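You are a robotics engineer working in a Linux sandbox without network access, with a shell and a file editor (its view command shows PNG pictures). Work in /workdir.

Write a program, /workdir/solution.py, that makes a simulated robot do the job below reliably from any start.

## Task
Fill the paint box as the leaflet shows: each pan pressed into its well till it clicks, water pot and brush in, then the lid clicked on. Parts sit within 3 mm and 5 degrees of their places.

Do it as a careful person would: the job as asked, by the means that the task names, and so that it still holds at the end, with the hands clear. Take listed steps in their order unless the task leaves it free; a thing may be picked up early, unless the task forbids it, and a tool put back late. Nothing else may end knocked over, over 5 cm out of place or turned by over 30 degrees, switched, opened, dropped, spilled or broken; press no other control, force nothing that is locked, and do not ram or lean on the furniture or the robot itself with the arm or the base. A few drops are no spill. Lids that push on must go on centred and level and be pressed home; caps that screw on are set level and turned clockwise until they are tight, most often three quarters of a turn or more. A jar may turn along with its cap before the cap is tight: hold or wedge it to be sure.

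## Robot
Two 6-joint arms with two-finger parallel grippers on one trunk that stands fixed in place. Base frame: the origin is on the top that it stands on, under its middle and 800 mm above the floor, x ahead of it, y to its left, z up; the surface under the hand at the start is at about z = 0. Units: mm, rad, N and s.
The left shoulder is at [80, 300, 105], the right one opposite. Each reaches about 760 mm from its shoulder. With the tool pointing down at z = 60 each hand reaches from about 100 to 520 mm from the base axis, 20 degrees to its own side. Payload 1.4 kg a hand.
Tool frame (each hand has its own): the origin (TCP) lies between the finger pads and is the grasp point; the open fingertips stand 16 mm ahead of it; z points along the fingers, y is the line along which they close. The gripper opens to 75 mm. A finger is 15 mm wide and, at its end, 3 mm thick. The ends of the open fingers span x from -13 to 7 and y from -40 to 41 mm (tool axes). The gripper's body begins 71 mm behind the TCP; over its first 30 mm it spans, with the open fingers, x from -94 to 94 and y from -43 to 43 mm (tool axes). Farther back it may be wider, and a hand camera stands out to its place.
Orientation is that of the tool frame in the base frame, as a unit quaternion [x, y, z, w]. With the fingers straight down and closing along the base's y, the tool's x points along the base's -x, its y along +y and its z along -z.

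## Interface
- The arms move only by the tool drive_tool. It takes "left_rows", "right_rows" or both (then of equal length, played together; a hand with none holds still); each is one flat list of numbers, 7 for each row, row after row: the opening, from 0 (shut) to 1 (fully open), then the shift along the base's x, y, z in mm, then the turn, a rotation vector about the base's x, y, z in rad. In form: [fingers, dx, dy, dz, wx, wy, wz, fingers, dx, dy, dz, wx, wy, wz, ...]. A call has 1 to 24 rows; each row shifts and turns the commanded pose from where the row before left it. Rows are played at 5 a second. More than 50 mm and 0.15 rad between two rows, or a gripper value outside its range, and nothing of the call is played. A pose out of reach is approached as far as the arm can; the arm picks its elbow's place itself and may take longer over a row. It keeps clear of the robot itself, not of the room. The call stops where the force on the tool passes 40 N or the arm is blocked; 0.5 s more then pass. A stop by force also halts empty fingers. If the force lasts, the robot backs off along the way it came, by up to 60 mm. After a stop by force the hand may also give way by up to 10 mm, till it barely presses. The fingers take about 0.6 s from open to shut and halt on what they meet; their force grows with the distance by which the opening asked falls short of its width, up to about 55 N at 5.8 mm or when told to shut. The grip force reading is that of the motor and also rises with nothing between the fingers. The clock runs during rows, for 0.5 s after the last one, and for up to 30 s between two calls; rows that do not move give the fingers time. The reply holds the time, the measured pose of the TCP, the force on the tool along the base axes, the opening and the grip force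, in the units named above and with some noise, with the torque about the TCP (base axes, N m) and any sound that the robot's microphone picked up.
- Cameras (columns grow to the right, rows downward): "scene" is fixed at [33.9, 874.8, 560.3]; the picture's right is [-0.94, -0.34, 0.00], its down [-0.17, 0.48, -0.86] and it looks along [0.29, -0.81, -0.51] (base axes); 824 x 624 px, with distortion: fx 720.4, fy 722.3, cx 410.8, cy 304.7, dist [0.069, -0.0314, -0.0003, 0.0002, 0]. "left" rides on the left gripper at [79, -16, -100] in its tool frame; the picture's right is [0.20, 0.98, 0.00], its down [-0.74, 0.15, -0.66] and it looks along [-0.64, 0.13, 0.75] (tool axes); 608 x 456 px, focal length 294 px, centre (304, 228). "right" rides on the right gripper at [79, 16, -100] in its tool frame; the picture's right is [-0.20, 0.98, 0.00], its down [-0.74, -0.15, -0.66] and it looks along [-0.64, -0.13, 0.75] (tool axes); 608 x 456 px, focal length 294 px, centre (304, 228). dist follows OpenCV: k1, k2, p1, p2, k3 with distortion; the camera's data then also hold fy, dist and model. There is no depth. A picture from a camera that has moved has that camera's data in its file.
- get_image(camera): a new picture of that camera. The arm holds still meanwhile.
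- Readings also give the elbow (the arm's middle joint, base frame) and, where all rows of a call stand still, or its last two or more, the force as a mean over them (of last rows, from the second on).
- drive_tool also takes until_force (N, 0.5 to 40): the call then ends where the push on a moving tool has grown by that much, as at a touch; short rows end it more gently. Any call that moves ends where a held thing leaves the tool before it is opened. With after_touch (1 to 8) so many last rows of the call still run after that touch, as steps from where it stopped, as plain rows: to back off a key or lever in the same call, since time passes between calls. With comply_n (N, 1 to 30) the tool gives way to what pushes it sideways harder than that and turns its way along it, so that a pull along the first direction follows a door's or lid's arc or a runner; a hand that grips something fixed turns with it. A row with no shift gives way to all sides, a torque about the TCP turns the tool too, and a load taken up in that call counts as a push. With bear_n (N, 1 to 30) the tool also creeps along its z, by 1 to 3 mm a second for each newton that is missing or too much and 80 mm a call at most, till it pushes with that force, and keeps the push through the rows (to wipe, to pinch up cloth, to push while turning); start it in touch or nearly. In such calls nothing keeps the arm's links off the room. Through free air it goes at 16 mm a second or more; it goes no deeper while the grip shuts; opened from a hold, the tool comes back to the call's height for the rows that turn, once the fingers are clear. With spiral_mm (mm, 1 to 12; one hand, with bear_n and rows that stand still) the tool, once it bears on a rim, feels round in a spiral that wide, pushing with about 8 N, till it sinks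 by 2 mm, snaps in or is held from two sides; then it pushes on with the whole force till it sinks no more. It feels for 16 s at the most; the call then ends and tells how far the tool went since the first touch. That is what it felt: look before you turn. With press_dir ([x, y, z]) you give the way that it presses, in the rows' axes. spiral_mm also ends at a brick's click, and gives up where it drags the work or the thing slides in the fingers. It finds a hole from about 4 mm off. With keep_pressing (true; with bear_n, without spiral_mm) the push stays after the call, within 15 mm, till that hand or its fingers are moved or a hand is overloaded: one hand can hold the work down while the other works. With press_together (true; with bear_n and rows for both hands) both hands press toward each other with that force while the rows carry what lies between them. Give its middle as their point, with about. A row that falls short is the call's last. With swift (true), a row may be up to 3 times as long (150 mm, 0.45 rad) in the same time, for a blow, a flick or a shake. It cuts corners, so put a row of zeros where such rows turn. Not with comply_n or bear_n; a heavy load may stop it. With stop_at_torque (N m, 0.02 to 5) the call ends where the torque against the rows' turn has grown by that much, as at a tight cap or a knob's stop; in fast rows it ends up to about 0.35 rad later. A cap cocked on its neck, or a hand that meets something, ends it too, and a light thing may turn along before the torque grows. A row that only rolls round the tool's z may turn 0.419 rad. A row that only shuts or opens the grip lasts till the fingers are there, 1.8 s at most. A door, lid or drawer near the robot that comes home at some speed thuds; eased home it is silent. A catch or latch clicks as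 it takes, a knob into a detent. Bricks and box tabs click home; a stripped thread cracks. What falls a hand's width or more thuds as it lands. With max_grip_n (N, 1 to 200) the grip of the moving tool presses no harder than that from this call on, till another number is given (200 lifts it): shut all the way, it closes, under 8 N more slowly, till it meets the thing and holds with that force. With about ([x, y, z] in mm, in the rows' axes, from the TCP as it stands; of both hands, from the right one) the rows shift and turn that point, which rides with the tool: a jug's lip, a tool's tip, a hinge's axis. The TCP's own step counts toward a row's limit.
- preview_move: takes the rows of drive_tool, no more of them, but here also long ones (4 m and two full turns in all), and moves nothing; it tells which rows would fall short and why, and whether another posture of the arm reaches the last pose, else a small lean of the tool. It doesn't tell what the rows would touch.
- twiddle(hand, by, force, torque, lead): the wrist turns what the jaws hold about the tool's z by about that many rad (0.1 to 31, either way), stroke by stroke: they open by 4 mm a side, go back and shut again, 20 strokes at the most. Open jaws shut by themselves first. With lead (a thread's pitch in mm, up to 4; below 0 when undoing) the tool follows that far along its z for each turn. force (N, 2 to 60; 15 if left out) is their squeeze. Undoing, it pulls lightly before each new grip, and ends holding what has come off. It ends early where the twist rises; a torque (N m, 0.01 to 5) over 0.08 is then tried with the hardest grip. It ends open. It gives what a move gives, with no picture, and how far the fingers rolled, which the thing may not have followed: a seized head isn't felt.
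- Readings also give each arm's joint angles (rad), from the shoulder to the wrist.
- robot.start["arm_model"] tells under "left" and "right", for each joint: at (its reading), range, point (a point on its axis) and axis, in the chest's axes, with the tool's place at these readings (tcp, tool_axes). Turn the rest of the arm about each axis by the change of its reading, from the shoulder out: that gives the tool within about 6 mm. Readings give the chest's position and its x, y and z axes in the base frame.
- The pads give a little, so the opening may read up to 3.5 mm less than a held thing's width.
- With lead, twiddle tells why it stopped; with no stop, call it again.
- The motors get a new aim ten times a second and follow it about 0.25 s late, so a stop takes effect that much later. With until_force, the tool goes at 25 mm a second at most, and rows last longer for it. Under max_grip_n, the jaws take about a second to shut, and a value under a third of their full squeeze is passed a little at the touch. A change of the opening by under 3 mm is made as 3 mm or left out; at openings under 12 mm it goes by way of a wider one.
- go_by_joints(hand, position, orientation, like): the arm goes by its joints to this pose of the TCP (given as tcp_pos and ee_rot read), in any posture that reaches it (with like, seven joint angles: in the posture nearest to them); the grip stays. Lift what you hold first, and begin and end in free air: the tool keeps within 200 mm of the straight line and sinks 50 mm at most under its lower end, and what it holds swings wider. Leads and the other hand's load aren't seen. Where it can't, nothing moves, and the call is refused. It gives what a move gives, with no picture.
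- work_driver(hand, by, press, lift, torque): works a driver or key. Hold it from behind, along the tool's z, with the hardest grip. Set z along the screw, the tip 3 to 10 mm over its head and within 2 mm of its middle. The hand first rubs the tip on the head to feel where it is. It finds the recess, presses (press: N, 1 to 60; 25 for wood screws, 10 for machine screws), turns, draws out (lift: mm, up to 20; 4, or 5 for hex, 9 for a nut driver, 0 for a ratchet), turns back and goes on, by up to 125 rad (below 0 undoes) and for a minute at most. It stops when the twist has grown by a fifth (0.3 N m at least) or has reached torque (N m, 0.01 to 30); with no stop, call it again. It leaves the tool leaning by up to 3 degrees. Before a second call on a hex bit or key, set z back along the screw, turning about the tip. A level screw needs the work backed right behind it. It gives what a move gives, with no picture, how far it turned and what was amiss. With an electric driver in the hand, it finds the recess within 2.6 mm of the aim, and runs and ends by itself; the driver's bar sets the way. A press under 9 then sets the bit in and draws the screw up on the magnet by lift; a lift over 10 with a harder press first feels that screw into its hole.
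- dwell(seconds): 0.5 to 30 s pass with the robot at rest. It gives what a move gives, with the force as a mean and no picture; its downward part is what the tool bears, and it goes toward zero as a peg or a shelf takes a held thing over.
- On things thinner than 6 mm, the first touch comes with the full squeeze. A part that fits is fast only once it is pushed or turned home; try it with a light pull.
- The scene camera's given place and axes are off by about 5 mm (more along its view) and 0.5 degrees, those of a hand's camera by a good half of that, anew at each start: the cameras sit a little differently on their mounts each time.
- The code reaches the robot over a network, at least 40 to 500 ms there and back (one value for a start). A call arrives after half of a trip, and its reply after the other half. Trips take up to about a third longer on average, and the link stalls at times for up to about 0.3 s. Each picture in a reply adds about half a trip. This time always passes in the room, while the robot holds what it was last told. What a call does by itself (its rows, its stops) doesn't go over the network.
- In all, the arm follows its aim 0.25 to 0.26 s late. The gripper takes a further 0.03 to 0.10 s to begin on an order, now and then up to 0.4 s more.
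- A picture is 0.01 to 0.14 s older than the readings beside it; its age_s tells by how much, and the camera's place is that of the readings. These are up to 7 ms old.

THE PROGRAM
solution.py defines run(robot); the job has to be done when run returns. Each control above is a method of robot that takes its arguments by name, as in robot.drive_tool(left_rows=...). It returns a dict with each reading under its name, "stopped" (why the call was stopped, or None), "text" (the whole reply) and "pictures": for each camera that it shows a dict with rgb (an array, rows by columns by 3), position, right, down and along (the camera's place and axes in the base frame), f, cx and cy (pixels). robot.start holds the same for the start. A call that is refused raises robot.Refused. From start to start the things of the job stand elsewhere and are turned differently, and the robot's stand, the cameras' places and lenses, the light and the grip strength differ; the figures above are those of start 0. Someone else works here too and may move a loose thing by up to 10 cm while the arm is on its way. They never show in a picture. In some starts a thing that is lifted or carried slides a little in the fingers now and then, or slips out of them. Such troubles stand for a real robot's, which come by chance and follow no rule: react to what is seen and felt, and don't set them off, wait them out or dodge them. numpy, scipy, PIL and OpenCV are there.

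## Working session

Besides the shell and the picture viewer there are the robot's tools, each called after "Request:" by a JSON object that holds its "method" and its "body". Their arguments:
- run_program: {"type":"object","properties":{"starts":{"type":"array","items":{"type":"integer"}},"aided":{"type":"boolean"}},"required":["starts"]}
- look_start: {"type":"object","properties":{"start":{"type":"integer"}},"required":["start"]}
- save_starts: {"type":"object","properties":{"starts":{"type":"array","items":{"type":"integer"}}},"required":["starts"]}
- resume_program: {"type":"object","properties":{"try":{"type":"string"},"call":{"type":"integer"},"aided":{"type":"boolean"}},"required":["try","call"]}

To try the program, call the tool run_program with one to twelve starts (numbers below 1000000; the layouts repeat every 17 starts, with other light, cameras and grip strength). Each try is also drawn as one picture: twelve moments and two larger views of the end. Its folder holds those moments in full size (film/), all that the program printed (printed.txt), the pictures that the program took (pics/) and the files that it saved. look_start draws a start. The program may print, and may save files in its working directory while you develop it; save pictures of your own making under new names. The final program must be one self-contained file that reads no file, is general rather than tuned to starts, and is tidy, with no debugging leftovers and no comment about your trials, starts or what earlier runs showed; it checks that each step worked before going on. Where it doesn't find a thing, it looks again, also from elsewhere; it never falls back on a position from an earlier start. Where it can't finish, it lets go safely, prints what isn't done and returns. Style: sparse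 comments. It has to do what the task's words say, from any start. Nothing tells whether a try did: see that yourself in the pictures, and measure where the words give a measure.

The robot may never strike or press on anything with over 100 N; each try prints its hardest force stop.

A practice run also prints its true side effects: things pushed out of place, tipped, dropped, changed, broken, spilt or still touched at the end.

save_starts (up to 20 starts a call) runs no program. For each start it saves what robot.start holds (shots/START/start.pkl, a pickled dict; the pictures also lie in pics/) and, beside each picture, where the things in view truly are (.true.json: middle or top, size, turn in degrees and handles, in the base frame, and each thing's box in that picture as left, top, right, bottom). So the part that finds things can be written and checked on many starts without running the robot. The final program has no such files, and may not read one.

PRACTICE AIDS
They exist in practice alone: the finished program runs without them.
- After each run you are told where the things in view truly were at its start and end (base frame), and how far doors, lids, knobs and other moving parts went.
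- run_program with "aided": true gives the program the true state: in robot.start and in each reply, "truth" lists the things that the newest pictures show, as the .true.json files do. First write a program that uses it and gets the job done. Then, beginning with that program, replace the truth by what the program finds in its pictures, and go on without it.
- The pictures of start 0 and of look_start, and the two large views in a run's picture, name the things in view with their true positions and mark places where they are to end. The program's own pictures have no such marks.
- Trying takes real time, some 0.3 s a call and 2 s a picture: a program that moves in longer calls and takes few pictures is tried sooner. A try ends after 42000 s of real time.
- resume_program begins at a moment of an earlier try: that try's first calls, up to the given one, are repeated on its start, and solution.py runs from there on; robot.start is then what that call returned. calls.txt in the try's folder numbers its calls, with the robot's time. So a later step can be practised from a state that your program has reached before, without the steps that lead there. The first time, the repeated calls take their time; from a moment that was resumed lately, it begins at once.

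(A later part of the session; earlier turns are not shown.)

```bash
cd /workdir && cat src/e_things.py
```

```text
class Part:
    """A convex piece of a thing: the hull of some points, grown by a radius."""

    def __init__(self, paint, points, radius=0.0):
        self.paint, self.points, self.radius = paint, np.asarray(points, float), radius
        self.low, self.high = self.points.min(0) - radius, self.points.max(0) + radius
        self.middle = self.points.mean(0)
        self.hull = self.points + np.sign(self.points - self.middle) * 0.8 * radius

    def outline(self, view, T, spacing=3.0):
        """Points, tangents and normals round the silhouette, in the thing's frame."""
        uv = view.project(apply(T, self.points))
        hull = cv2.convexHull(uv.astype(np.float32), returnPoints=False)[:, 0]
        a, b = self.points[hull], self.points[np.roll(hull, -1)]
        m = unit(np.cross(b - a, a - apply(inv(T), view.eye)))
        m *= np.sign(((a - self.middle) * m).sum(1))[:, None]
        length = norm(uv[np.roll(hull, -1)] - uv[hull])
        ends = np.cumsum(length)
        count = int(np.clip(ends[-1] / spacing, 16, 200))
        s = (np.arange(count) + 0.5) * ends[-1] / count
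        k = np.minimum(np.searchsorted(ends, s), len(ends) - 1)
        f = 1 - (ends[k] - s) / np.maximum(length[k], 1e-6)
        return a[k] + (b - a)[k] * f[:, None] + self.radius * m[k], unit(b - a)[k], m[k]


def lathe(*rings):
    return np.vstack([ring(radius, z, 20) for radius, z in rings])


def leanings(degrees, count):
    return [turn((np.cos(a), np.sin(a), 0), degrees) for a in np.arange(count) * 2 * np.pi / count]


def grasps(frames, pitches, tip):
    """Tool poses that close along each frame's y, pitched about it, with the fingers reaching down to tip."""
    return products(frames, [pose((0, 0, tip + 7.5 * abs(np.sin(np.radians(a))))) @ turn(EY, a) @ DOWN @ pose((2, 0, -15))
                             for a in pitches])


Sighting = collections.namedtuple("Sighting", "T mark edges eye")  # the mark runs from 0 to 1


class Thing:
    """Something to be put into the box: how it looks and how it is handled. In its place its z points up."""

    parts, creases, stack = (), None, 2  # the first part is searched for; they are stacked along that axis
    glossy, sheen = False, 0.0  # whether its sides mirror their surroundings; how much of its colour gleams hide
    tone, sway, slight = (0, 2), 12, 11  # its brightness; how far a guess may be off; a tilt that counts as none
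    height = 5.0  # of the first part over the board, as a first guess
    aim, distance = np.zeros(3), 55.0  # what to point at for a close look, and from how far
    spins = turns(EZ, (0, 180))  # turns that leave it the same
    rests = [np.eye(4)]  # ways to lie it down
    lift, squeeze, clicks = 30.0, 55, True
    gives = (0, -8, 8, -18, 18)  # degrees by which it may have turned between the fingers
    faint = -np.inf  # in the fingers, what lies lower than this is hard to make out
    # The way in: the leading corner's shift outward, its height over its place, the share of the tilt,
    # the force outward and the force down, and the rows that it takes to get there.
    depth = WELL_DEPTH
    steps = ((-4, 7.5, 1, 0, 0, 0), (-4, 1.5, 1, 0, 1.5, 5), (-3, 1.5, 1, 3, 0, 2), (0.5, 1.5, 1, 3, 0, 8),
             (0.5, 1, 1, 3, 2.5, 2), (0.5, 0, 0, 3, 3, 12), (0, 0, 0, 0, 4, 3), (0, 0, 0, 0, 0, 2))
    stir = 25.0  # degrees by which the outward force swings, so that friction on one wall cannot hold the corner
    play = (3, 5)  # how freely it is fitted when its place in the box is checked
    allowed = (2.8, 2.8, 3.8, 5.5)  # how far off its place it may then seem: along its axes, and turned

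    def __init__(self, name, seat, seats=None):
        self.name, self.seat = name, seat
        self.seats = seat @ (self.spins if seats is None else seats)
        self.hull = np.vstack([part.hull for part in self.parts])
        self.leads, self.seated, self.clicked, self.dropped = [], False, False, False
        self.failures = np.zeros((2, 1)) + self.dislikes()

    def dislikes(self):
        """Costs of the grasps that give a poor view of the thing in the fingers."""
        return np.zeros(len(self.grasps))

    def like(self, T, other):
        """Of the poses that look the same as T, the one nearest to another."""
        options = T @ self.spins
        return options[(options[:, :3, :3] * other[:3, :3]).sum((1, 2)).argmax()]

    def shell(self):
        return self.hull

    def bottom(self, T):
        return apply(T, self.shell())[:, 2].min()

    def room(self, X):
        return box_distance(X, self.half)

    def width(self, g):
        return np.ptp(self.hull @ self.grasps[g, :3, 1])

    def ordered(self, view, T):
        eye = apply(inv(T), view.eye)
        return sorted(self.parts, key=lambda part: np.maximum(part.low - eye, eye - part.high)[self.stack])

    def edges(self, view, T):
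        """The edges in view, as (the paint inside them, points, tangents, normals)."""
        found, covers = [], []
        for part in self.ordered(view, T):
            P, t, m = part.outline(view, T)
            uv = view.project(apply(T, P))
            keep = np.all([depth_in(cover, uv) < -0.7 for cover in covers] + [np.ones(len(P), bool)], 0)
            found.append((None if self.glossy or part.paint == "white" else part.paint, P[keep], t[keep], m[keep]))
            covers.append(uv)
        if self.faces(view, T):
            P, t, m = self.creases.outline(view, T)
            keep = depth_in(covers[0], view.project(apply(T, P))) > 2.2
            found.append((self.creases.paint, P[keep], t[keep], m[keep]))
        return [edges for edges in found if len(edges[1])]

    def faces(self, view, T):
        return self.creases is not None and apply(inv(T), view.eye)[2] > self.creases.high[2] + 25

    def cover(self, view, T):
        """How the picture's colours agree with a pose: sum, count, and the pixels of the first part."""
        parts = self.ordered(view, T)[::-1]
        hulls = [view.project(apply(T, part.hull)) for part in parts]
        low = np.maximum(np.vstack(hulls).min(0), 0).astype(int)
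        high = np.minimum(np.vstack(hulls).max(0) + 2, view.hidden.shape[::-1]).astype(int)
        if (high <= low).any():
            return 0.0, 0, np.zeros((0, 2), int)
        patch = np.s_[low[1]:high[1], low[0]:high[0]]
        labels = np.zeros(view.hidden[patch].shape, np.uint8)
        for part, uv in zip(parts, hulls):
            cv2.fillConvexPoly(labels, cv2.convexHull(np.round(np.clip(uv - low, -3000, 3000) * 8).astype(np.int32)),
                               1 + self.parts.index(part), shift=3)
        labels[view.hidden[patch] > 0] = 0
        total = sum((2 * view.paint(part.paint)[patch][labels == i + 1] - 1).sum() for i, part in enumerate(self.parts))
        return float(total), int((labels > 0).sum()), np.argwhere(labels == 1)[:, ::-1] + low

    def painted(self, view, T):
        """How much of the first part has its colour."""
        own = self.cover(view, T)[2]
        return view.paint(self.parts[0].paint)[own[:, 1], own[:, 0]].sum() / max(len(own), 1)

    def find_edges(self, view, T, reach):
        """Edge points, where the picture has them, the way across, their weight and how clear they are."""
        steps = np.arange(-reach - 3, reach + 3.01, 0.5)
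        near = np.exp(-0.5 * (steps[6:-6] / reach) ** 2)
        rows = []
        for paint, P, t, m in self.edges(view, T):
            uv, n = view.across(apply(T, P), t @ T[:3, :3].T, m @ T[:3, :3].T)
            C, i = profiles(view.rgb, uv, n, steps), np.arange(len(P))
            strength = norm(C[:, 4:-8] - C[:, 8:-4])
            strength = strength / (strength + 25)
            if paint == "black":
                light = np.log(C.max(-1) + 20)
                strength = np.maximum(np.tanh(1.5 * (light[:, 8:-4] - light[:, 4:-8])), 0.25 * strength)
            elif paint:
                total = np.cumsum(profiles(view.paint(paint), uv, n, steps), 1)
                strength = np.maximum((2 * total[:, 6:-6] - total[:, :-12] - total[:, 12:]) / 6, 0.45 * strength)
            k = (strength * near).argmax(1)
            contrast = unit(C[i, k + 3] - C[i, k + 10])
            slope = ((C[:, :-2] - C[:, 2:]) * contrast[:, None]).sum(-1)
            found = uv + n * (steps[1] + 0.5 * crest(slope, k + 5))[:, None]
            weight = np.full(len(P), 1.0 if paint else 0.5) * view.shows(uv)
            rows.append((P, found, n, weight, ramp(strength[i, k], 0.1, 0.3)))
        return [np.concatenate(column) for column in zip(*rows)]

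    def fit(self, view, T, prior, sunk=-np.inf, shaded=False):
        """Refines a pose. What lies lower than sunk in the thing's frame is not looked for; in shade, colour counts less."""
        for reach in (6, 4, 3, 2):
            P, found, n, weight, clear = self.find_edges(view, T, reach)
            P, found, n, weight, clear = (column[P[:, 2] > sunk] for column in (P, found, n, weight, clear))
            T, r, _ = adjust(T, view, P, found, n, 1.5 * weight * clear, prior, max(0.35 * reach, 1.0))
        edges = (weight * clear * np.exp(-0.5 * (r / 0.8) ** 2)).sum()
        total, count, own = self.cover(view, T)
        if len(own) < 12:
            return Sighting(T, 0.0, 0.0, view.eye)
        value = np.percentile(view.hsv[own[:, 1], own[:, 0], 2], 70)
        colour = ramp(value - self.tone[0], -0.08, 0.04) * ramp(self.tone[1] - value, -0.08, 0.04)
        colour *= ramp(total / count + self.sheen, -0.4, 0.8)
        colour = 0.8 + 0.2 * colour if shaded else colour
        share = edges / max(weight.sum(), 1) * min(1, 1.8 * (weight > 0).mean())
        return Sighting(T, float(colour * share), float(edges * colour ** 0.5), view.eye)

    def blobs(self, view):
        """Middles of the near patches of the first part's colour that have about its size."""
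        part, found = self.parts[0], []
        size = np.sort(np.ptp(part.hull, axis=0))
        for level in (0.5, 0.85):
            mask = ((view.paint(part.paint) > level) & (view.hidden == 0)).astype(np.uint8)
            _, _, stats, middles = cv2.connectedComponentsWithStats(cv2.morphologyEx(mask, cv2.MORPH_OPEN, np.ones((3, 3))))
            for (_, _, w, h, area), uv in zip(stats[1:], middles[1:]):
                p = view.hit(uv, BOARD_TOP + self.height)
                scale = view.f[0] / ((p - view.eye) @ view.T[:3, 2])
                if (area > 25 and 0.35 * size[0] * size[1] < area / scale ** 2 < 3.5 * size[1] * size[2]
                        and max(w, h) / scale < 2.6 * size[2] and norm(p - view.eye) < 350 and 60 < p[0] < 620
                        and all(norm(uv - other) > 4 * scale for other in found)):
                    found.append(uv)
        return found

    def seed(self, view, T, p):
        """Centres a guess on a patch of colour. Gives how promising it is, and the guess."""
        own = self.cover(view, T)[2]
        T = pose(p - view.hit(own.mean(0), p[2])) @ T if len(own) else T
        return self.promise(view, T), T

    def promise(self, view, T):
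        return self.cover(view, T)[0]

    def sight(self, view, uv, ground, tries, even):
        """The best pose for a patch of colour. On even ground a thing hardly lies askew."""
        p = view.hit(uv, ground + self.height)
        seeds = [self.seed(view, pose(p) @ R @ pose(-self.parts[0].middle), p) for R in self.attitudes]
        seeds = [T for _, T in sorted(seeds, key=lambda seed: -seed[0])]
        free = [self.fit(view, T, Prior(T, (20, 20, 6), self.sway)) for T in seeds[:tries]]
        level = [T for T in seeds if lean(T) < 1][:1] + [flat(s.T[:3, 3], heading(s.T)) for s in free if lean(s.T) < self.slight]
        level = [self.fit(view, T, Prior(T, (20, 20, 6), (0.3, 0.3, 12))) for T in level[:3]]
        return max(level + [s for s in free if lean(s.T) >= self.slight], default=Sighting(None, 0.0, 0.0, view.eye),
                   key=lambda s: s.edges * (1.1 if lean(s.T) < self.slight else 1 - 0.25 * even * (abs(s.T[2, :3]).max() < 0.97)))

    def entries(self):
        """The corners that may go in first: for each its place, the way out through it, and the tilt."""
        ways = np.array([(1, 1, 0), (1, -1, 0), (-1, 1, 0), (-1, -1, 0)], float)
        return [(self.half * (u - EZ), u, np.radians(np.cross(EZ, u * self.tilts))) for u in ways]

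    def entering(self, k, shift, height, share):
        """The move, in the box's frame, from its place to a step on the k-th way in."""
        corner, way, tilt = self.entries()[k]
        return self.seat @ pose(corner + shift * way + height * EZ, spin(share * tilt)) @ pose(-corner) @ inv(self.seat)


SIDES = [np.eye(4), turn(EY, 90), turn(EY, -90), turn(EX, 90), turn(EX, -90)]


class Pan(Thing):
    half = np.array([11, 16.5, 8])
    creases = Part(None, corners((-10.35, -15.9, 7.15), (10.35, 15.9, 7.15))[::2])
    attitudes = np.vstack([products([np.eye(4)] + leanings(26, 6), turns(EZ, range(0, 180, 20))),
                           products(turns(EZ, range(0, 360, 20)), [turn(EY, 90), turn(EX, 90)]),
                           products(turns(EZ, range(0, 180, 30)), [turn(EY, 180)])])
    grasps = grasps(turns(EZ, range(0, 360, 90)), range(-180, 180, 12), 0.5)
    rests = SIDES + [turn(EY, 180)]
    tilts = np.array([11.5, 7.6, 0])

    def __init__(self, colour):
        self.parts = (Part(colour, corners((-8.95, -14.5, -1.2), (8.95, 14.5, 6.3)), 1.7),
                      Part("white", corners((-10.4, -15.85, -7.4), (10.4, 15.85, -2.5)), 0.5))
        self.tone = {"orange": (0.55, 2), "brown": (0, 0.55)}.get(colour, (0, 2))
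        super().__init__(colour + " pan", flat((*WELLS[colour], 8 - self.depth), 90))

    def dislikes(self):
        return 0.4 * abs(self.grasps[:, 0, 1])


class Pot(Thing):
    half = np.array([18, 18, 13.5])
    parts = (Part("teal", lathe((16.2, -12.7), (17.2, -11.7), (17.2, 12.4)), 0.7),)
    creases, glossy, sheen = Part("black", ring(16.4, 13.2, 40)), True, 0.5
    attitudes = np.array([np.eye(4)] + leanings(28, 8) + leanings(90, 16))
    height, spins = 11.0, turns(EZ, range(0, 360, 2))
    grasps, rests = grasps(turns(EZ, range(0, 360, 30)), range(-180, 180, 12), 0), SIDES
    lift, squeeze, clicks, stir = 35.0, 20, False, 0.0
    steps = np.array(Thing.steps) - np.outer((0, 2, 2, 2, 2, 1, 0, 0), np.eye(6)[1])  # its foot is rounded
    allowed = (2.5, 2.5, 3.5, 3.2)

    def __init__(self):
        super().__init__("water pot", pose((*POT_WELL, 13.5 - self.depth)), self.spins[::15])

    def room(self, X):
        return box_distance(np.stack([norm(X[..., :2]), X[..., 2]], -1), self.half[1:])

    def width(self, g):
        return 36.0

    def seed(self, view, T, p):
        """Its mouth is dark within a bright rim."""
        _, T = super().seed(view, T, p)
        total, count, _ = self.cover(view, T)
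        if not self.faces(view, T):
            return total / max(count, 1), T
        shifts = plan_grid(14, 14, 1).reshape(-1, 1, 3)
        inside, rim = (view.sample(view.hsv, apply(T, ring(radius, 13.3)) + shifts)[..., 2] + 0.05 for radius in (14.6, 17))
        score = np.minimum(np.log(rim / inside), 0.6).mean(1)
        return 3 * score.max(), pose(shifts[score.argmax(), 0]) @ T

    def entries(self):
        return [(self.half * (u - EZ), u, np.radians(16 * np.cross(EZ, u))) for u in ring(1, 0, 8)]


def along_y(*rings):
    return apply(turn(EX, -90), lathe(*rings))


class Brush(Thing):
    half, stack = np.array([6, 75, 6]), 1
    parts = (Part("gold", along_y((5.8, -45), (5.8, -25))), Part("black", along_y((5.8, -25), (5.8, 60), (3.6, 75))),
             Part("brown", along_y((0.5, -75), (3.7, -66), (5.7, -55), (5.5, -45))))
    attitudes = turns(EZ, range(0, 360, 4))
    height, distance, sway, slight, spins = 12.0, 75.0, 3, 12, turns(EY, range(0, 360, 2))
    frames = pose((0, 7, 0)) @ products(turns(EY, range(-30, 31, 10)), turns(EZ, (90, -90)))
    grasps = np.vstack([grasps(frames, range(-18, 19, 6), -4.5), grasps(frames, [0], 2)])  # the last ones for the groove
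    squeeze, clicks, stir, sheen = 25, False, 0.0, 0.45
    steps = ((-4, 6, 1, 0, 0, 0), (-4, -0.5, 1, 0, 0.6, 5), (-3, -0.5, 1, 3, 0, 2), (4, -0.5, 1, 3, 0, 10), (3, -0.5, 1, 0, 0, 2))
    gives, play, allowed = (0, -3, 3), ((3, 3, 0.1), (0.1, 0.1, 3)), (2.4, 2.9, 1, 3)

    def __init__(self):
        super().__init__("brush", pose((*GROOVE, 6 - self.depth)), turns(EY, range(-30, 31, 10)))

    def dislikes(self):
        return 1.5 * (self.grasps[:, 1, 0] > 0) + 4 * (np.arange(len(self.grasps)) >= len(self.grasps) - len(self.frames))

    def entries(self):
        return [(np.array([0, 75, -3.6]), EY, np.radians(-11 * EX))]

    def width(self, g):
        return 12.0

    def find_edges(self, view, T, reach):
        """The glossy handle's long sides tell little beside the ferrule and the ends."""
        P, found, n, weight, clear = super().find_edges(view, T, reach)
        return P, found, n, weight * np.where((P[:, 1] > -24.5) & (P[:, 1] < 74), 0.15, 1), clear

    def sight(self, view, uv, ground, tries, even):
        found = [Thing.sight(self, view, uv, ground + dz, 1, even) for dz in (0, -7, 7)[:3 if tries > 2 else 1]]
        return max(found, key=lambda s: s.edges)


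class Lid(Thing):
    """It is clear: only its knob has a colour, and its walls show as faint straight lines."""

    half = np.array([62.5, 105, 17.5])
    parts = (Part("knob", lathe((10.2, 19), (10.2, 36)), 1.5),)
    attitudes = turns(EZ, range(0, 180, 3))
    height, aim, distance, sway, slight = 45.0, 20 * EZ, 70.0, (4, 4, 6), 2.5
    grasps = grasps(turns(EZ, range(0, 360, 15)), range(-24, 25, 8), 21.5)
    lift, faint = 45.0, 17.55
    tilts, steps = np.array([3.5, 2.1, 0]), np.array(Thing.steps) * [-1, 1, 1, -0.8, 1, 1]
    gives, play, allowed = (0,), (3, 2), (2.5, 2.5, 3.5, 1.5)

    def __init__(self):
        super().__init__("lid", pose((0, 0, 17.5 - self.depth)))

    def shell(self):
        P = np.array(list(itertools.product(np.linspace(-1, 1, 7), np.linspace(-1, 1, 11), (-1, 1))))
        return P[abs(P[:, :2]).max(1) == 1] * self.half

    def room(self, X):
        return np.minimum(box_distance(X, self.half), box_distance(X - 27.5 * EZ, (12, 12, 10)))

    def width(self, g):
        return 24.0

    def wall_edges(self, view, T, reach):
        P, m = [], []
        for half, z in (((60.5, 103), -17.5), (self.half[:2], 17.5)):
            for axis, s in itertools.product((0, 1), (1, -1)):
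                for t in np.linspace(-1, 1, 5 + 3 * (1 - axis)) * (half[1 - axis] - 16):
                    m.append(s * np.eye(3)[axis])
                    P.append(m[-1] * half[axis] + t * np.eye(3)[1 - axis] + z * EZ)
        P, m = np.array(P), np.array(m)
        X, along = apply(T, P), np.cross(m, EZ) @ T[:3, :3].T
        uv, n = view.across(X, along, m @ T[:3, :3].T)
        steps = np.arange(-reach - 2, reach + 2.01, 0.5)
        p = np.log(profiles(view.rgb, uv, n, steps, 10.8).sum(2) + 30)
        slope = p[:, :-4] - p[:, 4:]
        inside = (P[:, 2] < 0) & (((view.project(X + 35 * T[:3, 2]) - uv) * n).sum(1) > 5)
        slope = np.where(inside[:, None], slope, abs(slope))
        strength = slope / (abs(slope) + 0.03)
        k = (strength[:, 2:-2] * np.exp(-0.5 * (steps[4:-4] / reach) ** 2)).argmax(1) + 2
        found = uv + n * (steps[2] + 0.5 * crest(slope, k))[:, None]
        shown = np.all([view.shows(view.project(X + t * along) + a * n) for t in (-9, 0, 9) for a in (-3, 3)], 0)
        return P, found, n, shown * np.where(inside, 3.0, 1.0), ramp(strength[np.arange(len(P)), k], 0.15, 0.5)

    def find_edges(self, view, T, reach):
        knob = super().find_edges(view, T, reach)
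        knob[3] = 0.5 * knob[3]
        return [np.concatenate(pair) for pair in zip(knob, self.wall_edges(view, T, 1.3 * reach))]

    def promise(self, view, T):
        _, _, _, weight, clear = self.wall_edges(view, T, 4)
        return weight @ (clear - 0.4)
```

```bash
cd /workdir && cat src/f_bench.py
```

```text
CELL = 5.0
FLOOR = apply(pose((350, 0, 0)), plan_grid(400, 700, CELL))
BOARD_HALF = np.array([130.0, 300.0])
SPARE = 14.0  # how much wider than a thing the fingers open to take it
SURVEY = ((400, 300), (400, 460), (240, 440), (220, 270), (230, 80), (400, 110))


def worth(sighting):
    return sighting.mark * np.interp(norm(sighting.T[:3, 3] - sighting.eye), (200, 350), (1, 0.7))


class Bench:
    """What is known of the bench and the things on it, and the moves that keep clear of them."""

    def __init__(self, robot):
        self.arms = [Arm(robot, "left"), Arm(robot, "right")]
        self.things = [Pan(colour) for colour in WELLS] + [Pot(), Brush(), Lid()]
        self.busy = self.calibration = self.board = None
        self.wood, self.seen, self.hills = np.zeros((3,) + FLOOR.shape[:2])
        self.random = np.random.default_rng(0)

    @property
    def box(self):
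        return self.calibration.box

    def where(self, thing):
        if thing.seated:
            return self.box @ thing.seat
        return max(thing.leads, key=worth).T if thing.leads else None

    def loose(self):
        return [thing for thing in self.things if not thing.seated and all(arm.load is not thing for arm in self.arms)]

    def on_box(self, point, margin=0.0):
        return (abs(apply(inv(self.box), point)[:2]) < BOX_HALF + margin).all()

    def spare(self, T):
        return SPARE / (1 + self.on_box(T[:3, 3]))

    def even(self, point, reach):
        """Whether a thing of that size has nothing there to lie askew on."""
        if self.board is None or self.on_box(point, reach + 10):
            return False
        return abs(box_distance(apply(inv(self.board), point)[:2], BOARD_HALF)) > reach + 15

    def room(self, X, skip=None, box_top=0.0):
        """How far points stay from the things, the box and whatever else stands on the bench."""
        i = np.clip(np.round((X[..., :2] - FLOOR[0, 0, :2]) / CELL).astype(int), 0, np.array(self.hills.shape) - 1)
        hill = self.hills[i[..., 0], i[..., 1]]
        room = np.where(hill > 0, 0.5 * (X[..., 2] - hill), 99.0)
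        if self.calibration:
            room = np.minimum(room, box_distance(apply(inv(self.box), X) - (box_top - 20) * EZ, (62.5, 105, 20)))
        for thing in self.things:
            T = self.where(thing)
            if thing is not skip and T is not None:
                room = np.minimum(room, thing.room(apply(inv(T), X)))
        return room

    def clearance(self, arm, poses):
        """The room of the hand and its load at each pose."""
        P = hand_points(max(arm.gap, 75 * arm.grip))
        if arm.load:
            P = np.vstack([P, apply(arm.hold, arm.load.shell())])
        X = apply_all(poses, P)
        return np.minimum(self.room(X), X[..., 2] - BOARD_TOP).min(-1)

    def travel(self, arm, goal):
        """Takes a hand to a pose by the lowest way that keeps clear, with the other hand out of its way."""
        if self.busy not in (None, arm):
            self.park(self.busy)
        self.busy = arm
        q, room = arm.solve(goal)
        if room < -0.01:
            raise Trouble(f"the {arm.side} hand cannot reach")
        heights = (0, 75, 90, 105, 120, 140) if self.calibration else (110,)
        routes = [arm.route(q, height) for height in heights]
        rooms = np.array([np.minimum(self.clearance(arm, arm.fk(route + arm.bias)), 2 * arm.elbow_room(route) + 4).min()
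                          for route in routes])
        arm.follow(routes[np.argmax(rooms > min(22, rooms.max() - 1))], 3)

    def park(self, arm):
        self.travel(arm, pose((280, 420 * arm.sign, 150)) @ turn(EY, -12) @ turn(EZ, 20 * arm.sign) @ DOWN)
        self.busy = None

    def nearest(self, point):
        return min(self.arms, key=lambda arm: norm(point[:2] - arm.points[0, :2]) - 60 * (arm is self.busy))

    def see(self, arm, point, distance, twist=0.0):
        """A picture with the fingers pointing at a place from that far away, as upright as they can and past the shoulder."""
        arm.grip = arm.grip if arm.load else 1.0
        F = arm.outward(np.asarray(point, float))
        options = np.array([drawn_back(F @ pose(beyond * EX) @ turn(EY, -a) @ turn(EZ, twist + more_twist) @ DOWN, distance + more)
                            for beyond, more in ((0, 0), (0, 25), (45, 10), (0, 60), (80, 30)) for more_twist in (0, 50, -50, 95, -95)
                            for a in sorted(range(-24, 49, 6), key=abs)])
        q, room = arm.solve(options)
        sight = np.linspace(F[:3, 3], (options @ arm.mount)[:, :3, 3], 8, axis=1)
        good = np.min([room / 0.04, self.clearance(arm, options) / 15, (arm.from_upper_arm(q, sight).min(1) - 45) / 20], 0)
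        if good.max() < 0.3:
            raise Trouble(f"the {arm.side} hand cannot get a view")
        self.travel(arm, options[np.argmax(np.minimum(good, 1))])
        return arm.look()

    def survey(self, arm, jitter=0.0):
        views = []
        for x, y in SURVEY + self.random.uniform(-1, 1, (len(SURVEY), 2)) * jitter:
            views.append(self.see(arm, (x, y * arm.sign, 10), 130, self.random.uniform(-2, 2) * jitter))
        return views

    def explore(self):
        """Looks over the bench, finds the box, and learns from it how each arm and camera truly stand."""
        for arm in self.arms:
            arm.sync()
        views = []
        for jitter in (0, 25, 40):
            views += [view for arm in self.arms for view in self.survey(arm, jitter)]
            edges, box = max((search_box(view) for view in views), key=lambda found: found[0])
            if edges > 150:
                break
        else:
            raise Trouble("the paint box was not found")
        self.calibration = Calibration(self.arms, flat((*box[:2, 3], BOX_TOP), heading(box)))
        for arm in self.arms[::-1]:
            views += self.calibrate(arm, [view for view in views if view.arm is arm])
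        for view in views:
            self.notice(view.arm.view(view.picture, view.q, view.gap))

    def calibrate(self, arm, earlier):
        views = []
        for more in (0, 20, -20):
            views += [self.see(arm, self.box[:3, 3] + (0, y * arm.sign, 0), distance, twist * arm.sign + more)
                      for y, distance, twist in ((0, 110, 0), (30, 75, 55), (-20, 80, -45))]
            mount = mount_from_tips(arm, earlier + views)
            arm.mount = arm.mount if mount is None else mount
            good = []
            for view in views[-3:]:
                view = arm.view(view.picture, view.q, view.gap)
                if self.sight_box(view, wide=True) is not None:
                    good.append(view)
            if len(good) > 1 and (mount is not None or more < 0):
                arm.white = box_white(good, self.box)
                return views
        raise Trouble(f"the {arm.side} camera cannot make out the paint box")

    def sight_box(self, view, wide=False, also=None):
        """The box's pose as this picture shows it, or None."""
        filled = [thing for thing in self.things if thing.seated or thing is also]
        for spread in (50,) if wide else (0, 20, 110):
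            guess = match_box(view, self.box, spread, range(-9, 10, 3), (0.93, 1, 1.07)) if spread else self.box
            T, edges, share, information = fit_box(view, guess, filled)
            if edges > 45 and share > 0.6:
                return self.calibration.add(view, T, information)
        return None

    def find_box(self, arm):
        """Looks for the box again from higher up, all round its last place."""
        filled = [thing for thing in self.things if thing.seated]
        for dx, dy in ((0, 0), (0, 70), (0, -70), (60, 0), (-50, 0)):
            with contextlib.suppress(Trouble):
                view = self.see(arm, self.box[:3, 3] + (dx, dy, 0), 110)
                for part in arm.load.parts if arm.load else ():
                    view.hide(apply(arm.tool @ arm.hold, part.hull), 4)
                edges, T = search_box(view, filled)
                if edges > 100:
                    return self.calibration.add(view, T, fit_box(view, T, filled)[3])
        raise Lost("the paint box was not found")

    def notice(self, view, wanted=None):
        """Takes in what a picture shows of the loose things and of the bench."""
        seated = [(self.where(thing), thing.hull) for thing in self.things if thing.seated]
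        outlines = [view.project(apply(T, hull)) for T, hull in seated]
        for thing in self.loose():
            found = []
            for uv in thing.blobs(view):
                over = thing.half[2] < 10 and any(depth_in(outline, uv[None]) > 0 for outline in outlines)
                if over and not (thing is wanted and thing.dropped):
                    continue
                ground = BOX_TOP + 8 * over if self.on_box(view.hit(uv, BOX_TOP + thing.height)) else BOARD_TOP
                even = self.even(view.hit(uv, ground + thing.height), norm(thing.half[:2]))
                s = thing.sight(view, uv, ground, 8 if thing is wanted else 2, even)
                if s.mark > 0.22 and not (over and any(apart(T, s.T)[0] < 14 for T, _ in seated)):
                    found.append(s)
            if thing is wanted and not any(s.mark > 0.6 for s in found):
                found += [thing.fit(view, old.T, Prior(old.T, 6, 4)) for old in thing.leads]
            found = [s for s in found if s.mark > 0.22]
            kept = [old._replace(mark=old.mark * self.standing(thing, old, view, found, thing is wanted)) for old in thing.leads]
            thing.leads = found + [old for old in kept if old.mark > 0.22]
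        self.chart(view)

    @staticmethod
    def standing(thing, old, view, found, sought):
        """How much of an earlier sighting's worth is left after this picture."""
        p = old.T[:3, 3]
        if any(norm(s.T[:3, 3] - p) < 25 and worth(s) > 0.8 * worth(old) or s.mark > max(0.7, old.mark - 0.15) for s in found):
            return 0.0
        if norm(p - view.eye) < 260 and view.shows(view.project(apply(old.T, thing.parts[0].hull)), 12).mean() > 0.7:
            return 0.0 if sought else 0.7
        return 1.0

    def chart(self, view):
        """Where the bare bench is not to be seen, something is taken to stand, as steep as a propped-up card."""
        distance = norm(FLOOR - view.eye)
        shown = view.shows(view.project(FLOOR)) & ((FLOOR - view.eye) @ view.T[:3, 2] > 30)
        weight = shown * view.eye[2] / distance * (200 / distance) ** 2
        fade = 1 - 0.2 * np.minimum(weight, 1)
        self.wood = self.wood * fade + weight * view.sample(view.paint("wood"), FLOOR)
        self.seen = self.seen * fade + weight
        covered = np.where(self.seen > 0.01, 1 - 2 * self.wood / np.maximum(self.seen, 0.01), 0).astype(np.float32)
        self.board = match_board(covered, self.box)
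        taken = (covered > 0.1) & (box_distance(apply(inv(self.board), FLOOR)[..., :2], BOARD_HALF) > 8)
        for thing in self.things:
            T = self.where(thing)
            if T is not None:
                taken &= thing.room(apply(inv(T), FLOOR + T[2, 3] * EZ)) > 12
        taken = cv2.morphologyEx(taken.astype(np.uint8), cv2.MORPH_OPEN, np.ones((3, 3)))
        taken = cv2.morphologyEx(taken, cv2.MORPH_CLOSE, np.ones((5, 5)))
        self.hills = np.clip(1.9 * CELL * (cv2.distanceTransform(taken, cv2.DIST_L2, 5) - 1), 0, 260) * (FLOOR[..., 0] > 140)

    def find(self, thing):
        """Gets a close, clear view of a thing, and gives its pose."""
        point, doubts = None, []
        for n in range(12):
            if n % 6 == 5 or not thing.leads and point is None:
                for arm in self.arms:
                    for view in self.survey(arm, 30):
                        self.notice(view)
            leads = [(worth(s) * 0.7 ** sum(norm(s.T[:3, 3] - p) < 30 for p in doubts), apply(s.T, thing.aim))
                     for s in thing.leads]
            value, best = max(leads, key=lambda lead: lead[0], default=(0, None))
            lost = value < 0.3 and point is not None and n % 6 < 3
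            point = point if lost or best is None else best
            if point is None:
                continue
            with contextlib.suppress(Trouble):
                view = self.see(self.nearest(point), point, thing.distance + 60 * lost, (0, 60, -60)[n % 3])
                self.notice(view, thing)
                s = max((s for s in thing.leads if s.eye is view.eye), key=worth, default=None)
                if s and s.mark > max(0.56 - 0.025 * n, 0.36) and norm(apply(s.T, thing.aim) - point) < 45 and not lost:
                    thing.leads = [s]
                    return s.T
            doubts.append(point)
        raise Lost(f"the {thing.name} was not found")

    def free_spots(self, thing, count=6):
        """Places on the board with room for a thing, near to both arms."""
        reach = norm(thing.half[:2])
        P = apply(self.board, plan_grid(*np.maximum(BOARD_HALF - 8 - 0.8 * reach, 1), 10)).reshape(-1, 3)
        room = self.room(P + (BOARD_TOP + 8) * EZ, thing) - reach
        cost = np.max([norm(P[:, :2] - arm.points[0, :2]) for arm in self.arms], 0) - 3 * np.minimum(room, 40)
        cost = np.where(room > 10, cost + self.random.uniform(0, 30, len(P)), np.inf)
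        spots = []
        while len(spots) < count and cost.min() < np.inf:
            spots.append(P[cost.argmin()])
            cost[norm(P - spots[-1]) < 65] = np.inf
        return spots


def match_board(covered, box):
    """The pose of the board under the box, from a map of where the bench is covered."""
    best = (-np.inf,)
    for a in heading(box) + np.arange(-3, 4):
        d = box_distance(apply(turn(EZ, -a), plan_grid(330, 330, CELL))[..., :2], BOARD_HALF)
        score = cv2.filter2D(covered, -1, np.where(abs(d) < 20, -np.sign(d), 0).astype(np.float32), borderType=cv2.BORDER_CONSTANT)
        score[norm(FLOOR[..., :2] - box[:2, 3]) > 180] = -np.inf
        best = max(best, (score.max(), a, score.argmax()))
    return flat(FLOOR.reshape(-1, 3)[best[2]], best[1])
```

```bash
cd /workdir && cat src/g_job.py
```

```text
FORCES = (8, 14, 20, 25, 29, 33)


class Planner:
    """Chooses the hand and the grasp, and a place to put a thing down between where no grasp serves both ends."""

    def __init__(self, bench, thing):
        self.bench, self.thing = bench, thing

    def rate(self, poses, spare, lift, box_top=0.0, tilt=38, least=0.025, wanted=None):
        """Costs of each arm and grasp for the thing at each pose, with the fingers that much wider than it."""
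        thing = self.thing
        tools = np.asarray(poses)[:, None] @ thing.grasps
        costs = np.full((2,) + tools.shape[:2], np.inf)
        leaning = 180 - lean(tools)
        i, g = np.nonzero((leaning < tilt) & (True if wanted is None else wanted))
        if not len(i):
            return costs
        widths = np.round([thing.width(k) for k in range(len(thing.grasps))])[g]
        floor = np.minimum([thing.bottom(T) for T in poses], BOARD_TOP)[i]
        clear = np.zeros(len(i))
        for width in set(widths):
            P = hand_points(width + spare, width)
            for k in np.array_split(np.flatnonzero(widths == width), 1 + len(i) // 500):
                X = apply_all(tools[i[k], g[k]], P)
                lowest = floor[k, None] - 2 + (BOARD_TOP + 4 - floor[k, None]) * ramp(-P[:, 2], 0, 30)
                clear[k] = np.minimum(self.bench.room(X, thing, box_top), X[..., 2] - lowest).min(-1)
        i, g, clear = i[clear > 0.5], g[clear > 0.5], clear[clear > 0.5]
        for a, arm in enumerate(self.bench.arms if len(i) else ()):
            room = arm.solve(tools[i, g])[1]
            for other in (raised(tools[i, g], lift), drawn_back(tools[i, g], 0.8 * lift)):
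                if (room > least).any():
                    room[room > least] = np.minimum(room[room > least], arm.solve(other[room > least])[1] + 0.02)
            reach = norm(tools[i, g, :2, 3] - arm.points[0, :2])
            cost = ((leaning[i, g] / 30) ** 2 + 2 * ramp(-clear, -9, 0) ** 2 + 1.5 * ramp(-room, -0.12, -0.02) ** 2
                    + 10 * ramp(-room, -0.025, 0) + 6 * ramp(reach, 400, 490))
            costs[a, i, g] = np.where(room > least, cost, np.inf)
        return costs

    def seat_costs(self):
        thing = self.thing
        poses = self.bench.box @ thing.entering(0, *thing.steps[-1][:3]) @ thing.seats
        return self.rate(poses, 5, thing.depth + 0.5 * thing.lift, -7, 26) + (180 - lean(poses[:, None] @ thing.grasps)) / 25

    def plan(self, T):
        """The arm, the grasp, and either a seat in the box or a pose in which to put the thing down."""
        thing = self.thing
        take = self.rate([T], self.bench.spare(T), thing.lift, tilt=50, least=0)[:, 0] + thing.failures
        seats = self.seat_costs()
        total = take[:, None] + seats + 8 * (lean(T) > 6)  # picked up askew, it sits in the fingers as one cannot quite tell
        if total.min() < 3.5:
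            a, s, g = np.unravel_index(total.argmin(), total.shape)
            return self.bench.arms[a], g, thing.seats[s], None
        for attitudes in (thing.rests[:1], thing.rests):
            cost, a, g, release = self.detour(take, seats.min(1), attitudes)
            if cost + 2 < total.min():
                return self.bench.arms[a], g, None, release
            if total.min() < np.inf:
                a, s, g = np.unravel_index(total.argmin(), total.shape)
                return self.bench.arms[a], g, thing.seats[s], None
        raise Lost("no way to take it was found")

    def detour(self, take, seat, attitudes):
        """The best first step of a way to the seat that puts the thing down up to three times."""
        thing = self.thing
        rests, releases, owner, extra = [], [], [], []
        for spot, yaw, R in itertools.product(self.bench.free_spots(thing), range(0, 360, 45), attitudes):
            upright = lean(R) < 1
            tips = (0,) if len(thing.rests) == 1 else (0, 16, -16, 30, -30) if upright else (0, 16, -16)
            for axis, tip in [(EX, 0)] + list(itertools.product((EX, EY), tips[1:])):
                T = flat(spot, yaw) @ turn(axis, tip) @ R
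                releases.append(raised(T, BOARD_TOP - thing.bottom(T)))
                owner.append(len(rests))
                extra.append(abs(tip) / 12 + (not upright))
            T = flat(spot, yaw) @ R
            rests.append(raised(T, BOARD_TOP - thing.bottom(T)))
        if not rests:
            return np.inf, 0, 0, None
        rounds = 2 * (len(attitudes) > 1)
        retake = self.rate(rests, SPARE, thing.lift, wanted=None if rounds else np.isfinite(seat).any(0))
        leave = self.rate(releases, 10, 20, wanted=None if rounds else np.isfinite(take).any(0)) + np.array(extra)[:, None]
        value = (retake + seat[:, None]).min((0, 2))
        for _ in range(rounds):
            onward = (leave + value[owner, None]).min(1) + 3
            value = np.minimum(value, (retake + onward[:, None]).min((0, 2)))
        total = take[:, None] + leave + value[owner, None]
        a, r, g = np.unravel_index(total.argmin(), total.shape)
        return total.min(), a, g, releases[r]


class Job:
    def __init__(self, robot):
        self.bench = Bench(robot)

    def fill(self):
        """Puts everything in, coming back to what would not go at first, and then the lid on."""
        *contents, lid = self.bench.things
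        self.bench.explore()
        for _ in range(3):
            for thing in contents:
                self.stow(thing)
            self.review(contents)
            if all(thing.seated for thing in contents):
                self.stow(lid)
            if lid.seated:
                break

    def stow(self, thing):
        """Brings one thing to its place, starting afresh from a look at it whenever a step has not worked."""
        misses = 0
        for _ in range(10):
            if thing.seated or misses == 2:
                break
            try:
                self.advance(thing)
            except Trouble as trouble:
                print(f"{thing.name}: {trouble}")
                self.recover()
                misses += isinstance(trouble, Lost)

    def review(self, things):
        """Looks whether these things are still in the box."""
        bench = self.bench
        arm = bench.nearest(bench.box[:3, 3])
        with contextlib.suppress(Trouble):
            view = bench.see(arm, bench.box[:3, 3], 90)
            box = bench.sight_box(view)
            if box is None:
                bench.find_box(arm)
            for thing in things:
                if thing.seated and (box is None or thing.painted(view, box @ thing.seat) < 0.3):
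                    thing.seated = self.in_place(arm, thing)

    def advance(self, thing):
        bench = self.bench
        T = bench.find(thing)
        if norm(T[:3, 3] - (bench.box @ thing.seat)[:3, 3]) < 12:
            self.finish(bench.busy, thing)
            if thing.seated:
                return
        for _ in range(3):
            arm, g, seat, release = Planner(bench, thing).plan(T)
            thing.failures[bench.arms.index(arm), g] += 0.7
            before, T = T, self.approach(arm, thing, T, g)
            if (apart(before, T) < 12).all() and lean(T @ thing.grasps[g]) > min(lean(before @ thing.grasps[g]) - 3, 155):
                break
        else:
            raise Trouble("it does not lie as it seemed to")
        self.pick(arm, thing, T, g)
        if seat is None:
            self.put_down(arm, release)
        else:
            self.insert(arm, seat)
            self.finish(arm, thing)

    def approach(self, arm, thing, T, g):
        """Goes to just short of a grasp, and gives the thing's pose as seen from there."""
        arm.grip = (thing.width(g) + self.bench.spare(T)) / 75
        self.bench.travel(arm, drawn_back(T @ thing.grasps[g], 0.8 * thing.lift))
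        view = arm.look()
        self.bench.notice(view, thing)
        same = thing.fit(view, T, Prior(T, (4, 4, 1.5), 0.3 + 2.5 * np.array([lean(T) > 2, lean(T) > 2, 1])), shaded=True)
        others = [s._replace(T=thing.like(s.T, T)) for s in thing.leads
                  if s.eye is view.eye and s.mark > 0.6 and s.edges > 1.2 * same.edges]
        best = max(others + [same], key=lambda s: s.edges)
        if best.mark < 0.4 or thing.painted(view, best.T) < 0.25:
            raise Trouble("it is not where it was")
        thing.leads = [best]
        return best.T

    def pick(self, arm, thing, T, g):
        grasp = thing.grasps[g]
        arm.place(drawn_back(T @ grasp, 16), 10, 2.5, 2)
        arm.place(T @ grasp, 6)
        hold = inv(arm.tool) @ T
        arm.fingers(0, thing.squeeze)
        arm.load, arm.touched, arm.origin = thing, thing, T
        arm.width, arm.slack, thing.clicked = thing.width(g), 0.4 if lean(T) < 2 else 2.0, False
        arm.hold = arm.grasped = pose((hold[0, 3], 0, hold[2, 3]), grasp[:3, :3].T)
        self.check_grip(arm)
        arm.rise(thing.lift)
        self.check_grip(arm)
        thing.leads = []

    def check_grip(self, arm):
        if not -5 < arm.gap - arm.width < 2.5:
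            raise Trouble("the fingers do not hold it as they should")

    def view_load(self, arm):
        """Measures how the thing sits in the fingers, where it may have slid. Gives the picture."""
        self.check_grip(arm)
        thing, view, tool = arm.load, arm.look(), arm.tool

        def fit(hold, shift=(1.5, 0.6, 1.2), pitch=arm.slack, sunk=thing.faint):
            T = tool @ hold
            return thing.fit(view, T, Prior(T, shift, (0.7, pitch, 1.5), tool[:3, :3]), sunk, True)

        def credit(s):
            return s.edges / (1 + apart(s.T, tool @ arm.grasped)[1] / 16)

        best = fit(arm.grasped)
        slides = itertools.product((-5, -2.5, 0, 2.5, 5), (0, 4, 8), thing.gives) if best.mark < 0.75 else ()
        slid = max((fit(pose((x, 0, 12 + z)) @ turn(EY, pitch) @ pose((0, 0, -12)) @ arm.grasped, (3, 0.6, 2.5), 0.4 + 0.2 * abs(pitch))
                    for x, z, pitch in slides), key=credit, default=best)
        if credit(slid) > 1.25 * credit(best) and slid.mark > best.mark + 0.12:
            best, arm.grasped = slid, inv(tool) @ slid.T
        if best.mark < 0.2:
            raise Trouble("it cannot be made out in the fingers")
        best = fit(arm.grasped, sunk=-np.inf)
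        arm.hold = inv(tool) @ best.T
        for part in thing.parts:
            view.hide(apply(best.T, part.hull), 4)
        return view

    def let_go(self, arm, spare=12):
        thing, T = arm.load, arm.tool @ arm.hold
        arm.load = None
        arm.fingers(arm.width + spare)
        thing.leads = [Sighting(T, 0.5, 0.0, T[:3, 3])]
        arm.move(drawn_back(arm.tool, 14), 7, 0)
        arm.rise(thing.lift)

    def put_down(self, arm, release):
        bench, thing = self.bench, arm.load
        bench.travel(arm, raised(release @ inv(arm.hold), 20))
        bench.notice(self.view_load(arm))
        if bench.room(apply(release, thing.shell())).min() < 3:
            raise Trouble("its new place is taken")
        arm.move(raised(release, 0.5) @ inv(arm.hold), 5)
        self.let_go(arm)

    def insert(self, arm, seat):
        """Puts the load into its place; where that has not worked, lifts it and tries again."""
        thing, tried = arm.load, []
        while not self.enter(arm, seat, tried):
            if len(tried) == 3:
                raise Trouble("it does not go in")
            arm.rise(thing.depth + 14)
        if thing.clicks:
            arm.press((arm.tool @ arm.hold)[:3, 3], FORCES[:3])
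        self.let_go(arm, 5)

    def enter(self, arm, seat, tried):
        """Sets one corner in with a margin, draws it against the walls and lowers the rest. Tells whether it sank."""
        bench, thing = self.bench, arm.load
        box, entries, steps = bench.box, thing.entries(), np.array(thing.steps, float)

        def on_way(k, *step):
            return box @ thing.entering(k, *step) @ seat @ inv(arm.hold)

        def merit(k):
            poses = np.array([on_way(k, steps[0, 0], height, 1) for height in (steps[1, 1], thing.lift)])
            room = bench.room(apply_all(poses, hand_points(arm.gap)), box_top=-3).min()
            return min(arm.solve(poses)[1].min() * 100, 8) + min(room, 6) - 1.5 * tried.count(k) + bench.random.uniform(0, 0.5)

        k = max(range(len(entries)), key=merit)
        tried.append(k)
        for _ in range(3):
            bench.travel(arm, on_way(k, steps[0, 0], thing.lift, 1))
            before, box = box, bench.sight_box(self.view_load(arm))
            box = bench.find_box(arm) if box is None else box
            if apart(box, before)[0] < 10:
                break
        arm.place(on_way(k, steps[0, 0], thing.depth + 6, 1), 8, 1.5, 2)
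        before, box = box, bench.sight_box(self.view_load(arm))
        if box is None or apart(box, before)[0] > 8:
            raise Trouble("the box is not where it was")
        arm.place(on_way(k, *steps[0, :3]), 2)
        rows = np.vstack([np.linspace(a, b, int(b[5]) + 1)[1:] for a, b in zip(steps, steps[1:])])
        corner, way, _ = entries[k]
        way = (box @ thing.seat)[:3, :3] @ unit(way)
        swings = turns(EZ, thing.stir * (-1) ** (np.arange(len(rows)) // 2))[:, :3, :3] @ way
        arm.glide([on_way(k, *row[:3]) for row in rows], swings * rows[:, 3:4] - EZ * rows[:, 4:5],
                  apply(box @ thing.seat, corner * np.c_[rows[:, [2, 2]], np.ones(len(rows))]))
        bench.calibration.loosen()
        self.check_grip(arm)
        miss = offset(on_way(k, *steps[-1, :3]), arm.tool)
        return thing.clicked or miss[2] < (3.2 if thing.clicks else 4.5) and norm(miss[:2]) < 8

    def misfit(self, thing, view):
        """The shift and turn by which a thing seems to be off its place in the box, or None where it is not seen there."""
        box = self.bench.sight_box(view, also=thing)
        if box is None:
            return None
        seat = box @ thing.seat
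        guesses = [seat] + [seat @ L for L in leanings(6, 4) * (len(thing.gives) > 3)]
        s = max((thing.fit(view, T, Prior(T, *thing.play, seat[:3, :3]), thing.depth - thing.half[2] + 0.5, True)
                 for T in guesses), key=lambda s: s.edges * (1.1 if lean(s.T) < 3 else 1))
        if s.mark < 0.35 or thing.painted(view, s.T) < 0.3:
            return None
        return offset(np.eye(4), inv(seat) @ thing.like(s.T, seat))

    def in_place(self, arm, thing):
        """Looks at a thing's place from up to three sides; after a click, one rough look is enough."""
        found = []
        for twist in (-40, 40, 0):
            point = apply(self.bench.box @ thing.seat, thing.aim)
            miss = self.misfit(thing, self.bench.see(arm, point, thing.distance, twist))
            found += [] if miss is None else [miss]
            if len(found) > (not thing.clicked):
                miss = np.median(found, 0)
                if (np.r_[abs(miss[:3]), np.degrees(norm(miss[3:]))] / thing.allowed).max() < 1 + thing.clicked:
                    return True
        return False

    def finish(self, arm, thing):
        """Checks that a thing is in its place, and presses it home with the fingertips if it has not clicked."""
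        asides = [-4, 4, 0]
        while self.in_place(arm, thing):
            if thing.clicked or not thing.clicks:
                thing.seated, thing.leads = True, []
            if thing.seated or not asides:
                break
            self.push_home(arm, thing, asides.pop())

    def push_home(self, arm, thing, aside):
        """Presses on a thing's top with the nearly shut fingers, so far along it from its middle."""
        bench = self.bench
        top = bench.box @ thing.seat @ pose((0, aside, thing.hull[:, 2].max()))
        options = products(turns(EZ, range(0, 360, 90)), turns(EY, (-28, -20, -15, 0, 8, 16))) @ DOWN
        tips = apply_all(options, FINGER[[0, 2]])
        options[:, :3, 3] = -tips[np.arange(len(tips)), tips[..., 2].argmin(1)]
        cost = ((180 - lean(options)) / 30) ** 2 + abs(options[:, 1, 1])
        options = top @ options
        goal = options[np.argmin(cost + 9 * ramp(-arm.solve(raised(options, 20))[1], -0.06, 0.02))]
        arm.grip, arm.touched = 0.1, thing
        bench.travel(arm, raised(goal, 20))
        arm.place(raised(goal, 5))
        arm.move(goal, 3)
        arm.press(top[:3, 3], FORCES)
        arm.rise(25)
        bench.calibration.loosen()

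    def recover(self):
        """Frees the hand at work and puts down what it holds."""
        bench, arm = self.bench, self.bench.busy
        if arm is None:
            return
        below = np.r_[arm.tool[:2, 3], BOX_TOP]
        with contextlib.suppress(Trouble):
            arm.rise(20)
        arm.sync()
        if arm.load and arm.gap < 4:
            arm.load.leads, arm.load.dropped = [Sighting(pose(below), 0.45, 0.0, below)], True
            arm.load = None
        if arm.load:
            self.set_aside(arm)

    def set_aside(self, arm):
        bench, thing = self.bench, arm.load
        T = arm.tool @ arm.hold
        releases = [flat(spot, yaw) @ R for spot in bench.free_spots(thing, 12) for yaw in range(0, 360, 30)
                    for R in (np.eye(4), pose(R=T[:3, :3]))]
        options = raised(np.array([raised(R, BOARD_TOP - thing.bottom(R)) for R in releases] + [arm.origin]), 1) @ inv(arm.hold)
        good = np.minimum(arm.solve(raised(options, 20))[1] / 0.04, bench.clearance(arm, raised(options, 12)) / 8)
        goal = options[np.argmax(np.minimum(good, 1) - ramp(180 - lean(options), 30, 50))]
        with contextlib.suppress(Trouble):
            bench.travel(arm, raised(goal, 20))
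            arm.move(goal, 5)
        with contextlib.suppress(Trouble):
            self.let_go(arm)


def run(robot):
    job = Job(robot)
    bench = job.bench
    try:
        job.fill()
    except Trouble as trouble:
        print(trouble)
        job.recover()
    with contextlib.suppress(Trouble):
        if bench.busy:
            bench.busy.grip = 1.0
            bench.park(bench.busy)
    left = [thing.name for thing in bench.things if not thing.seated]
    print("Not done: " + ", ".join(left) if left else "The paint box is filled and shut.")
```

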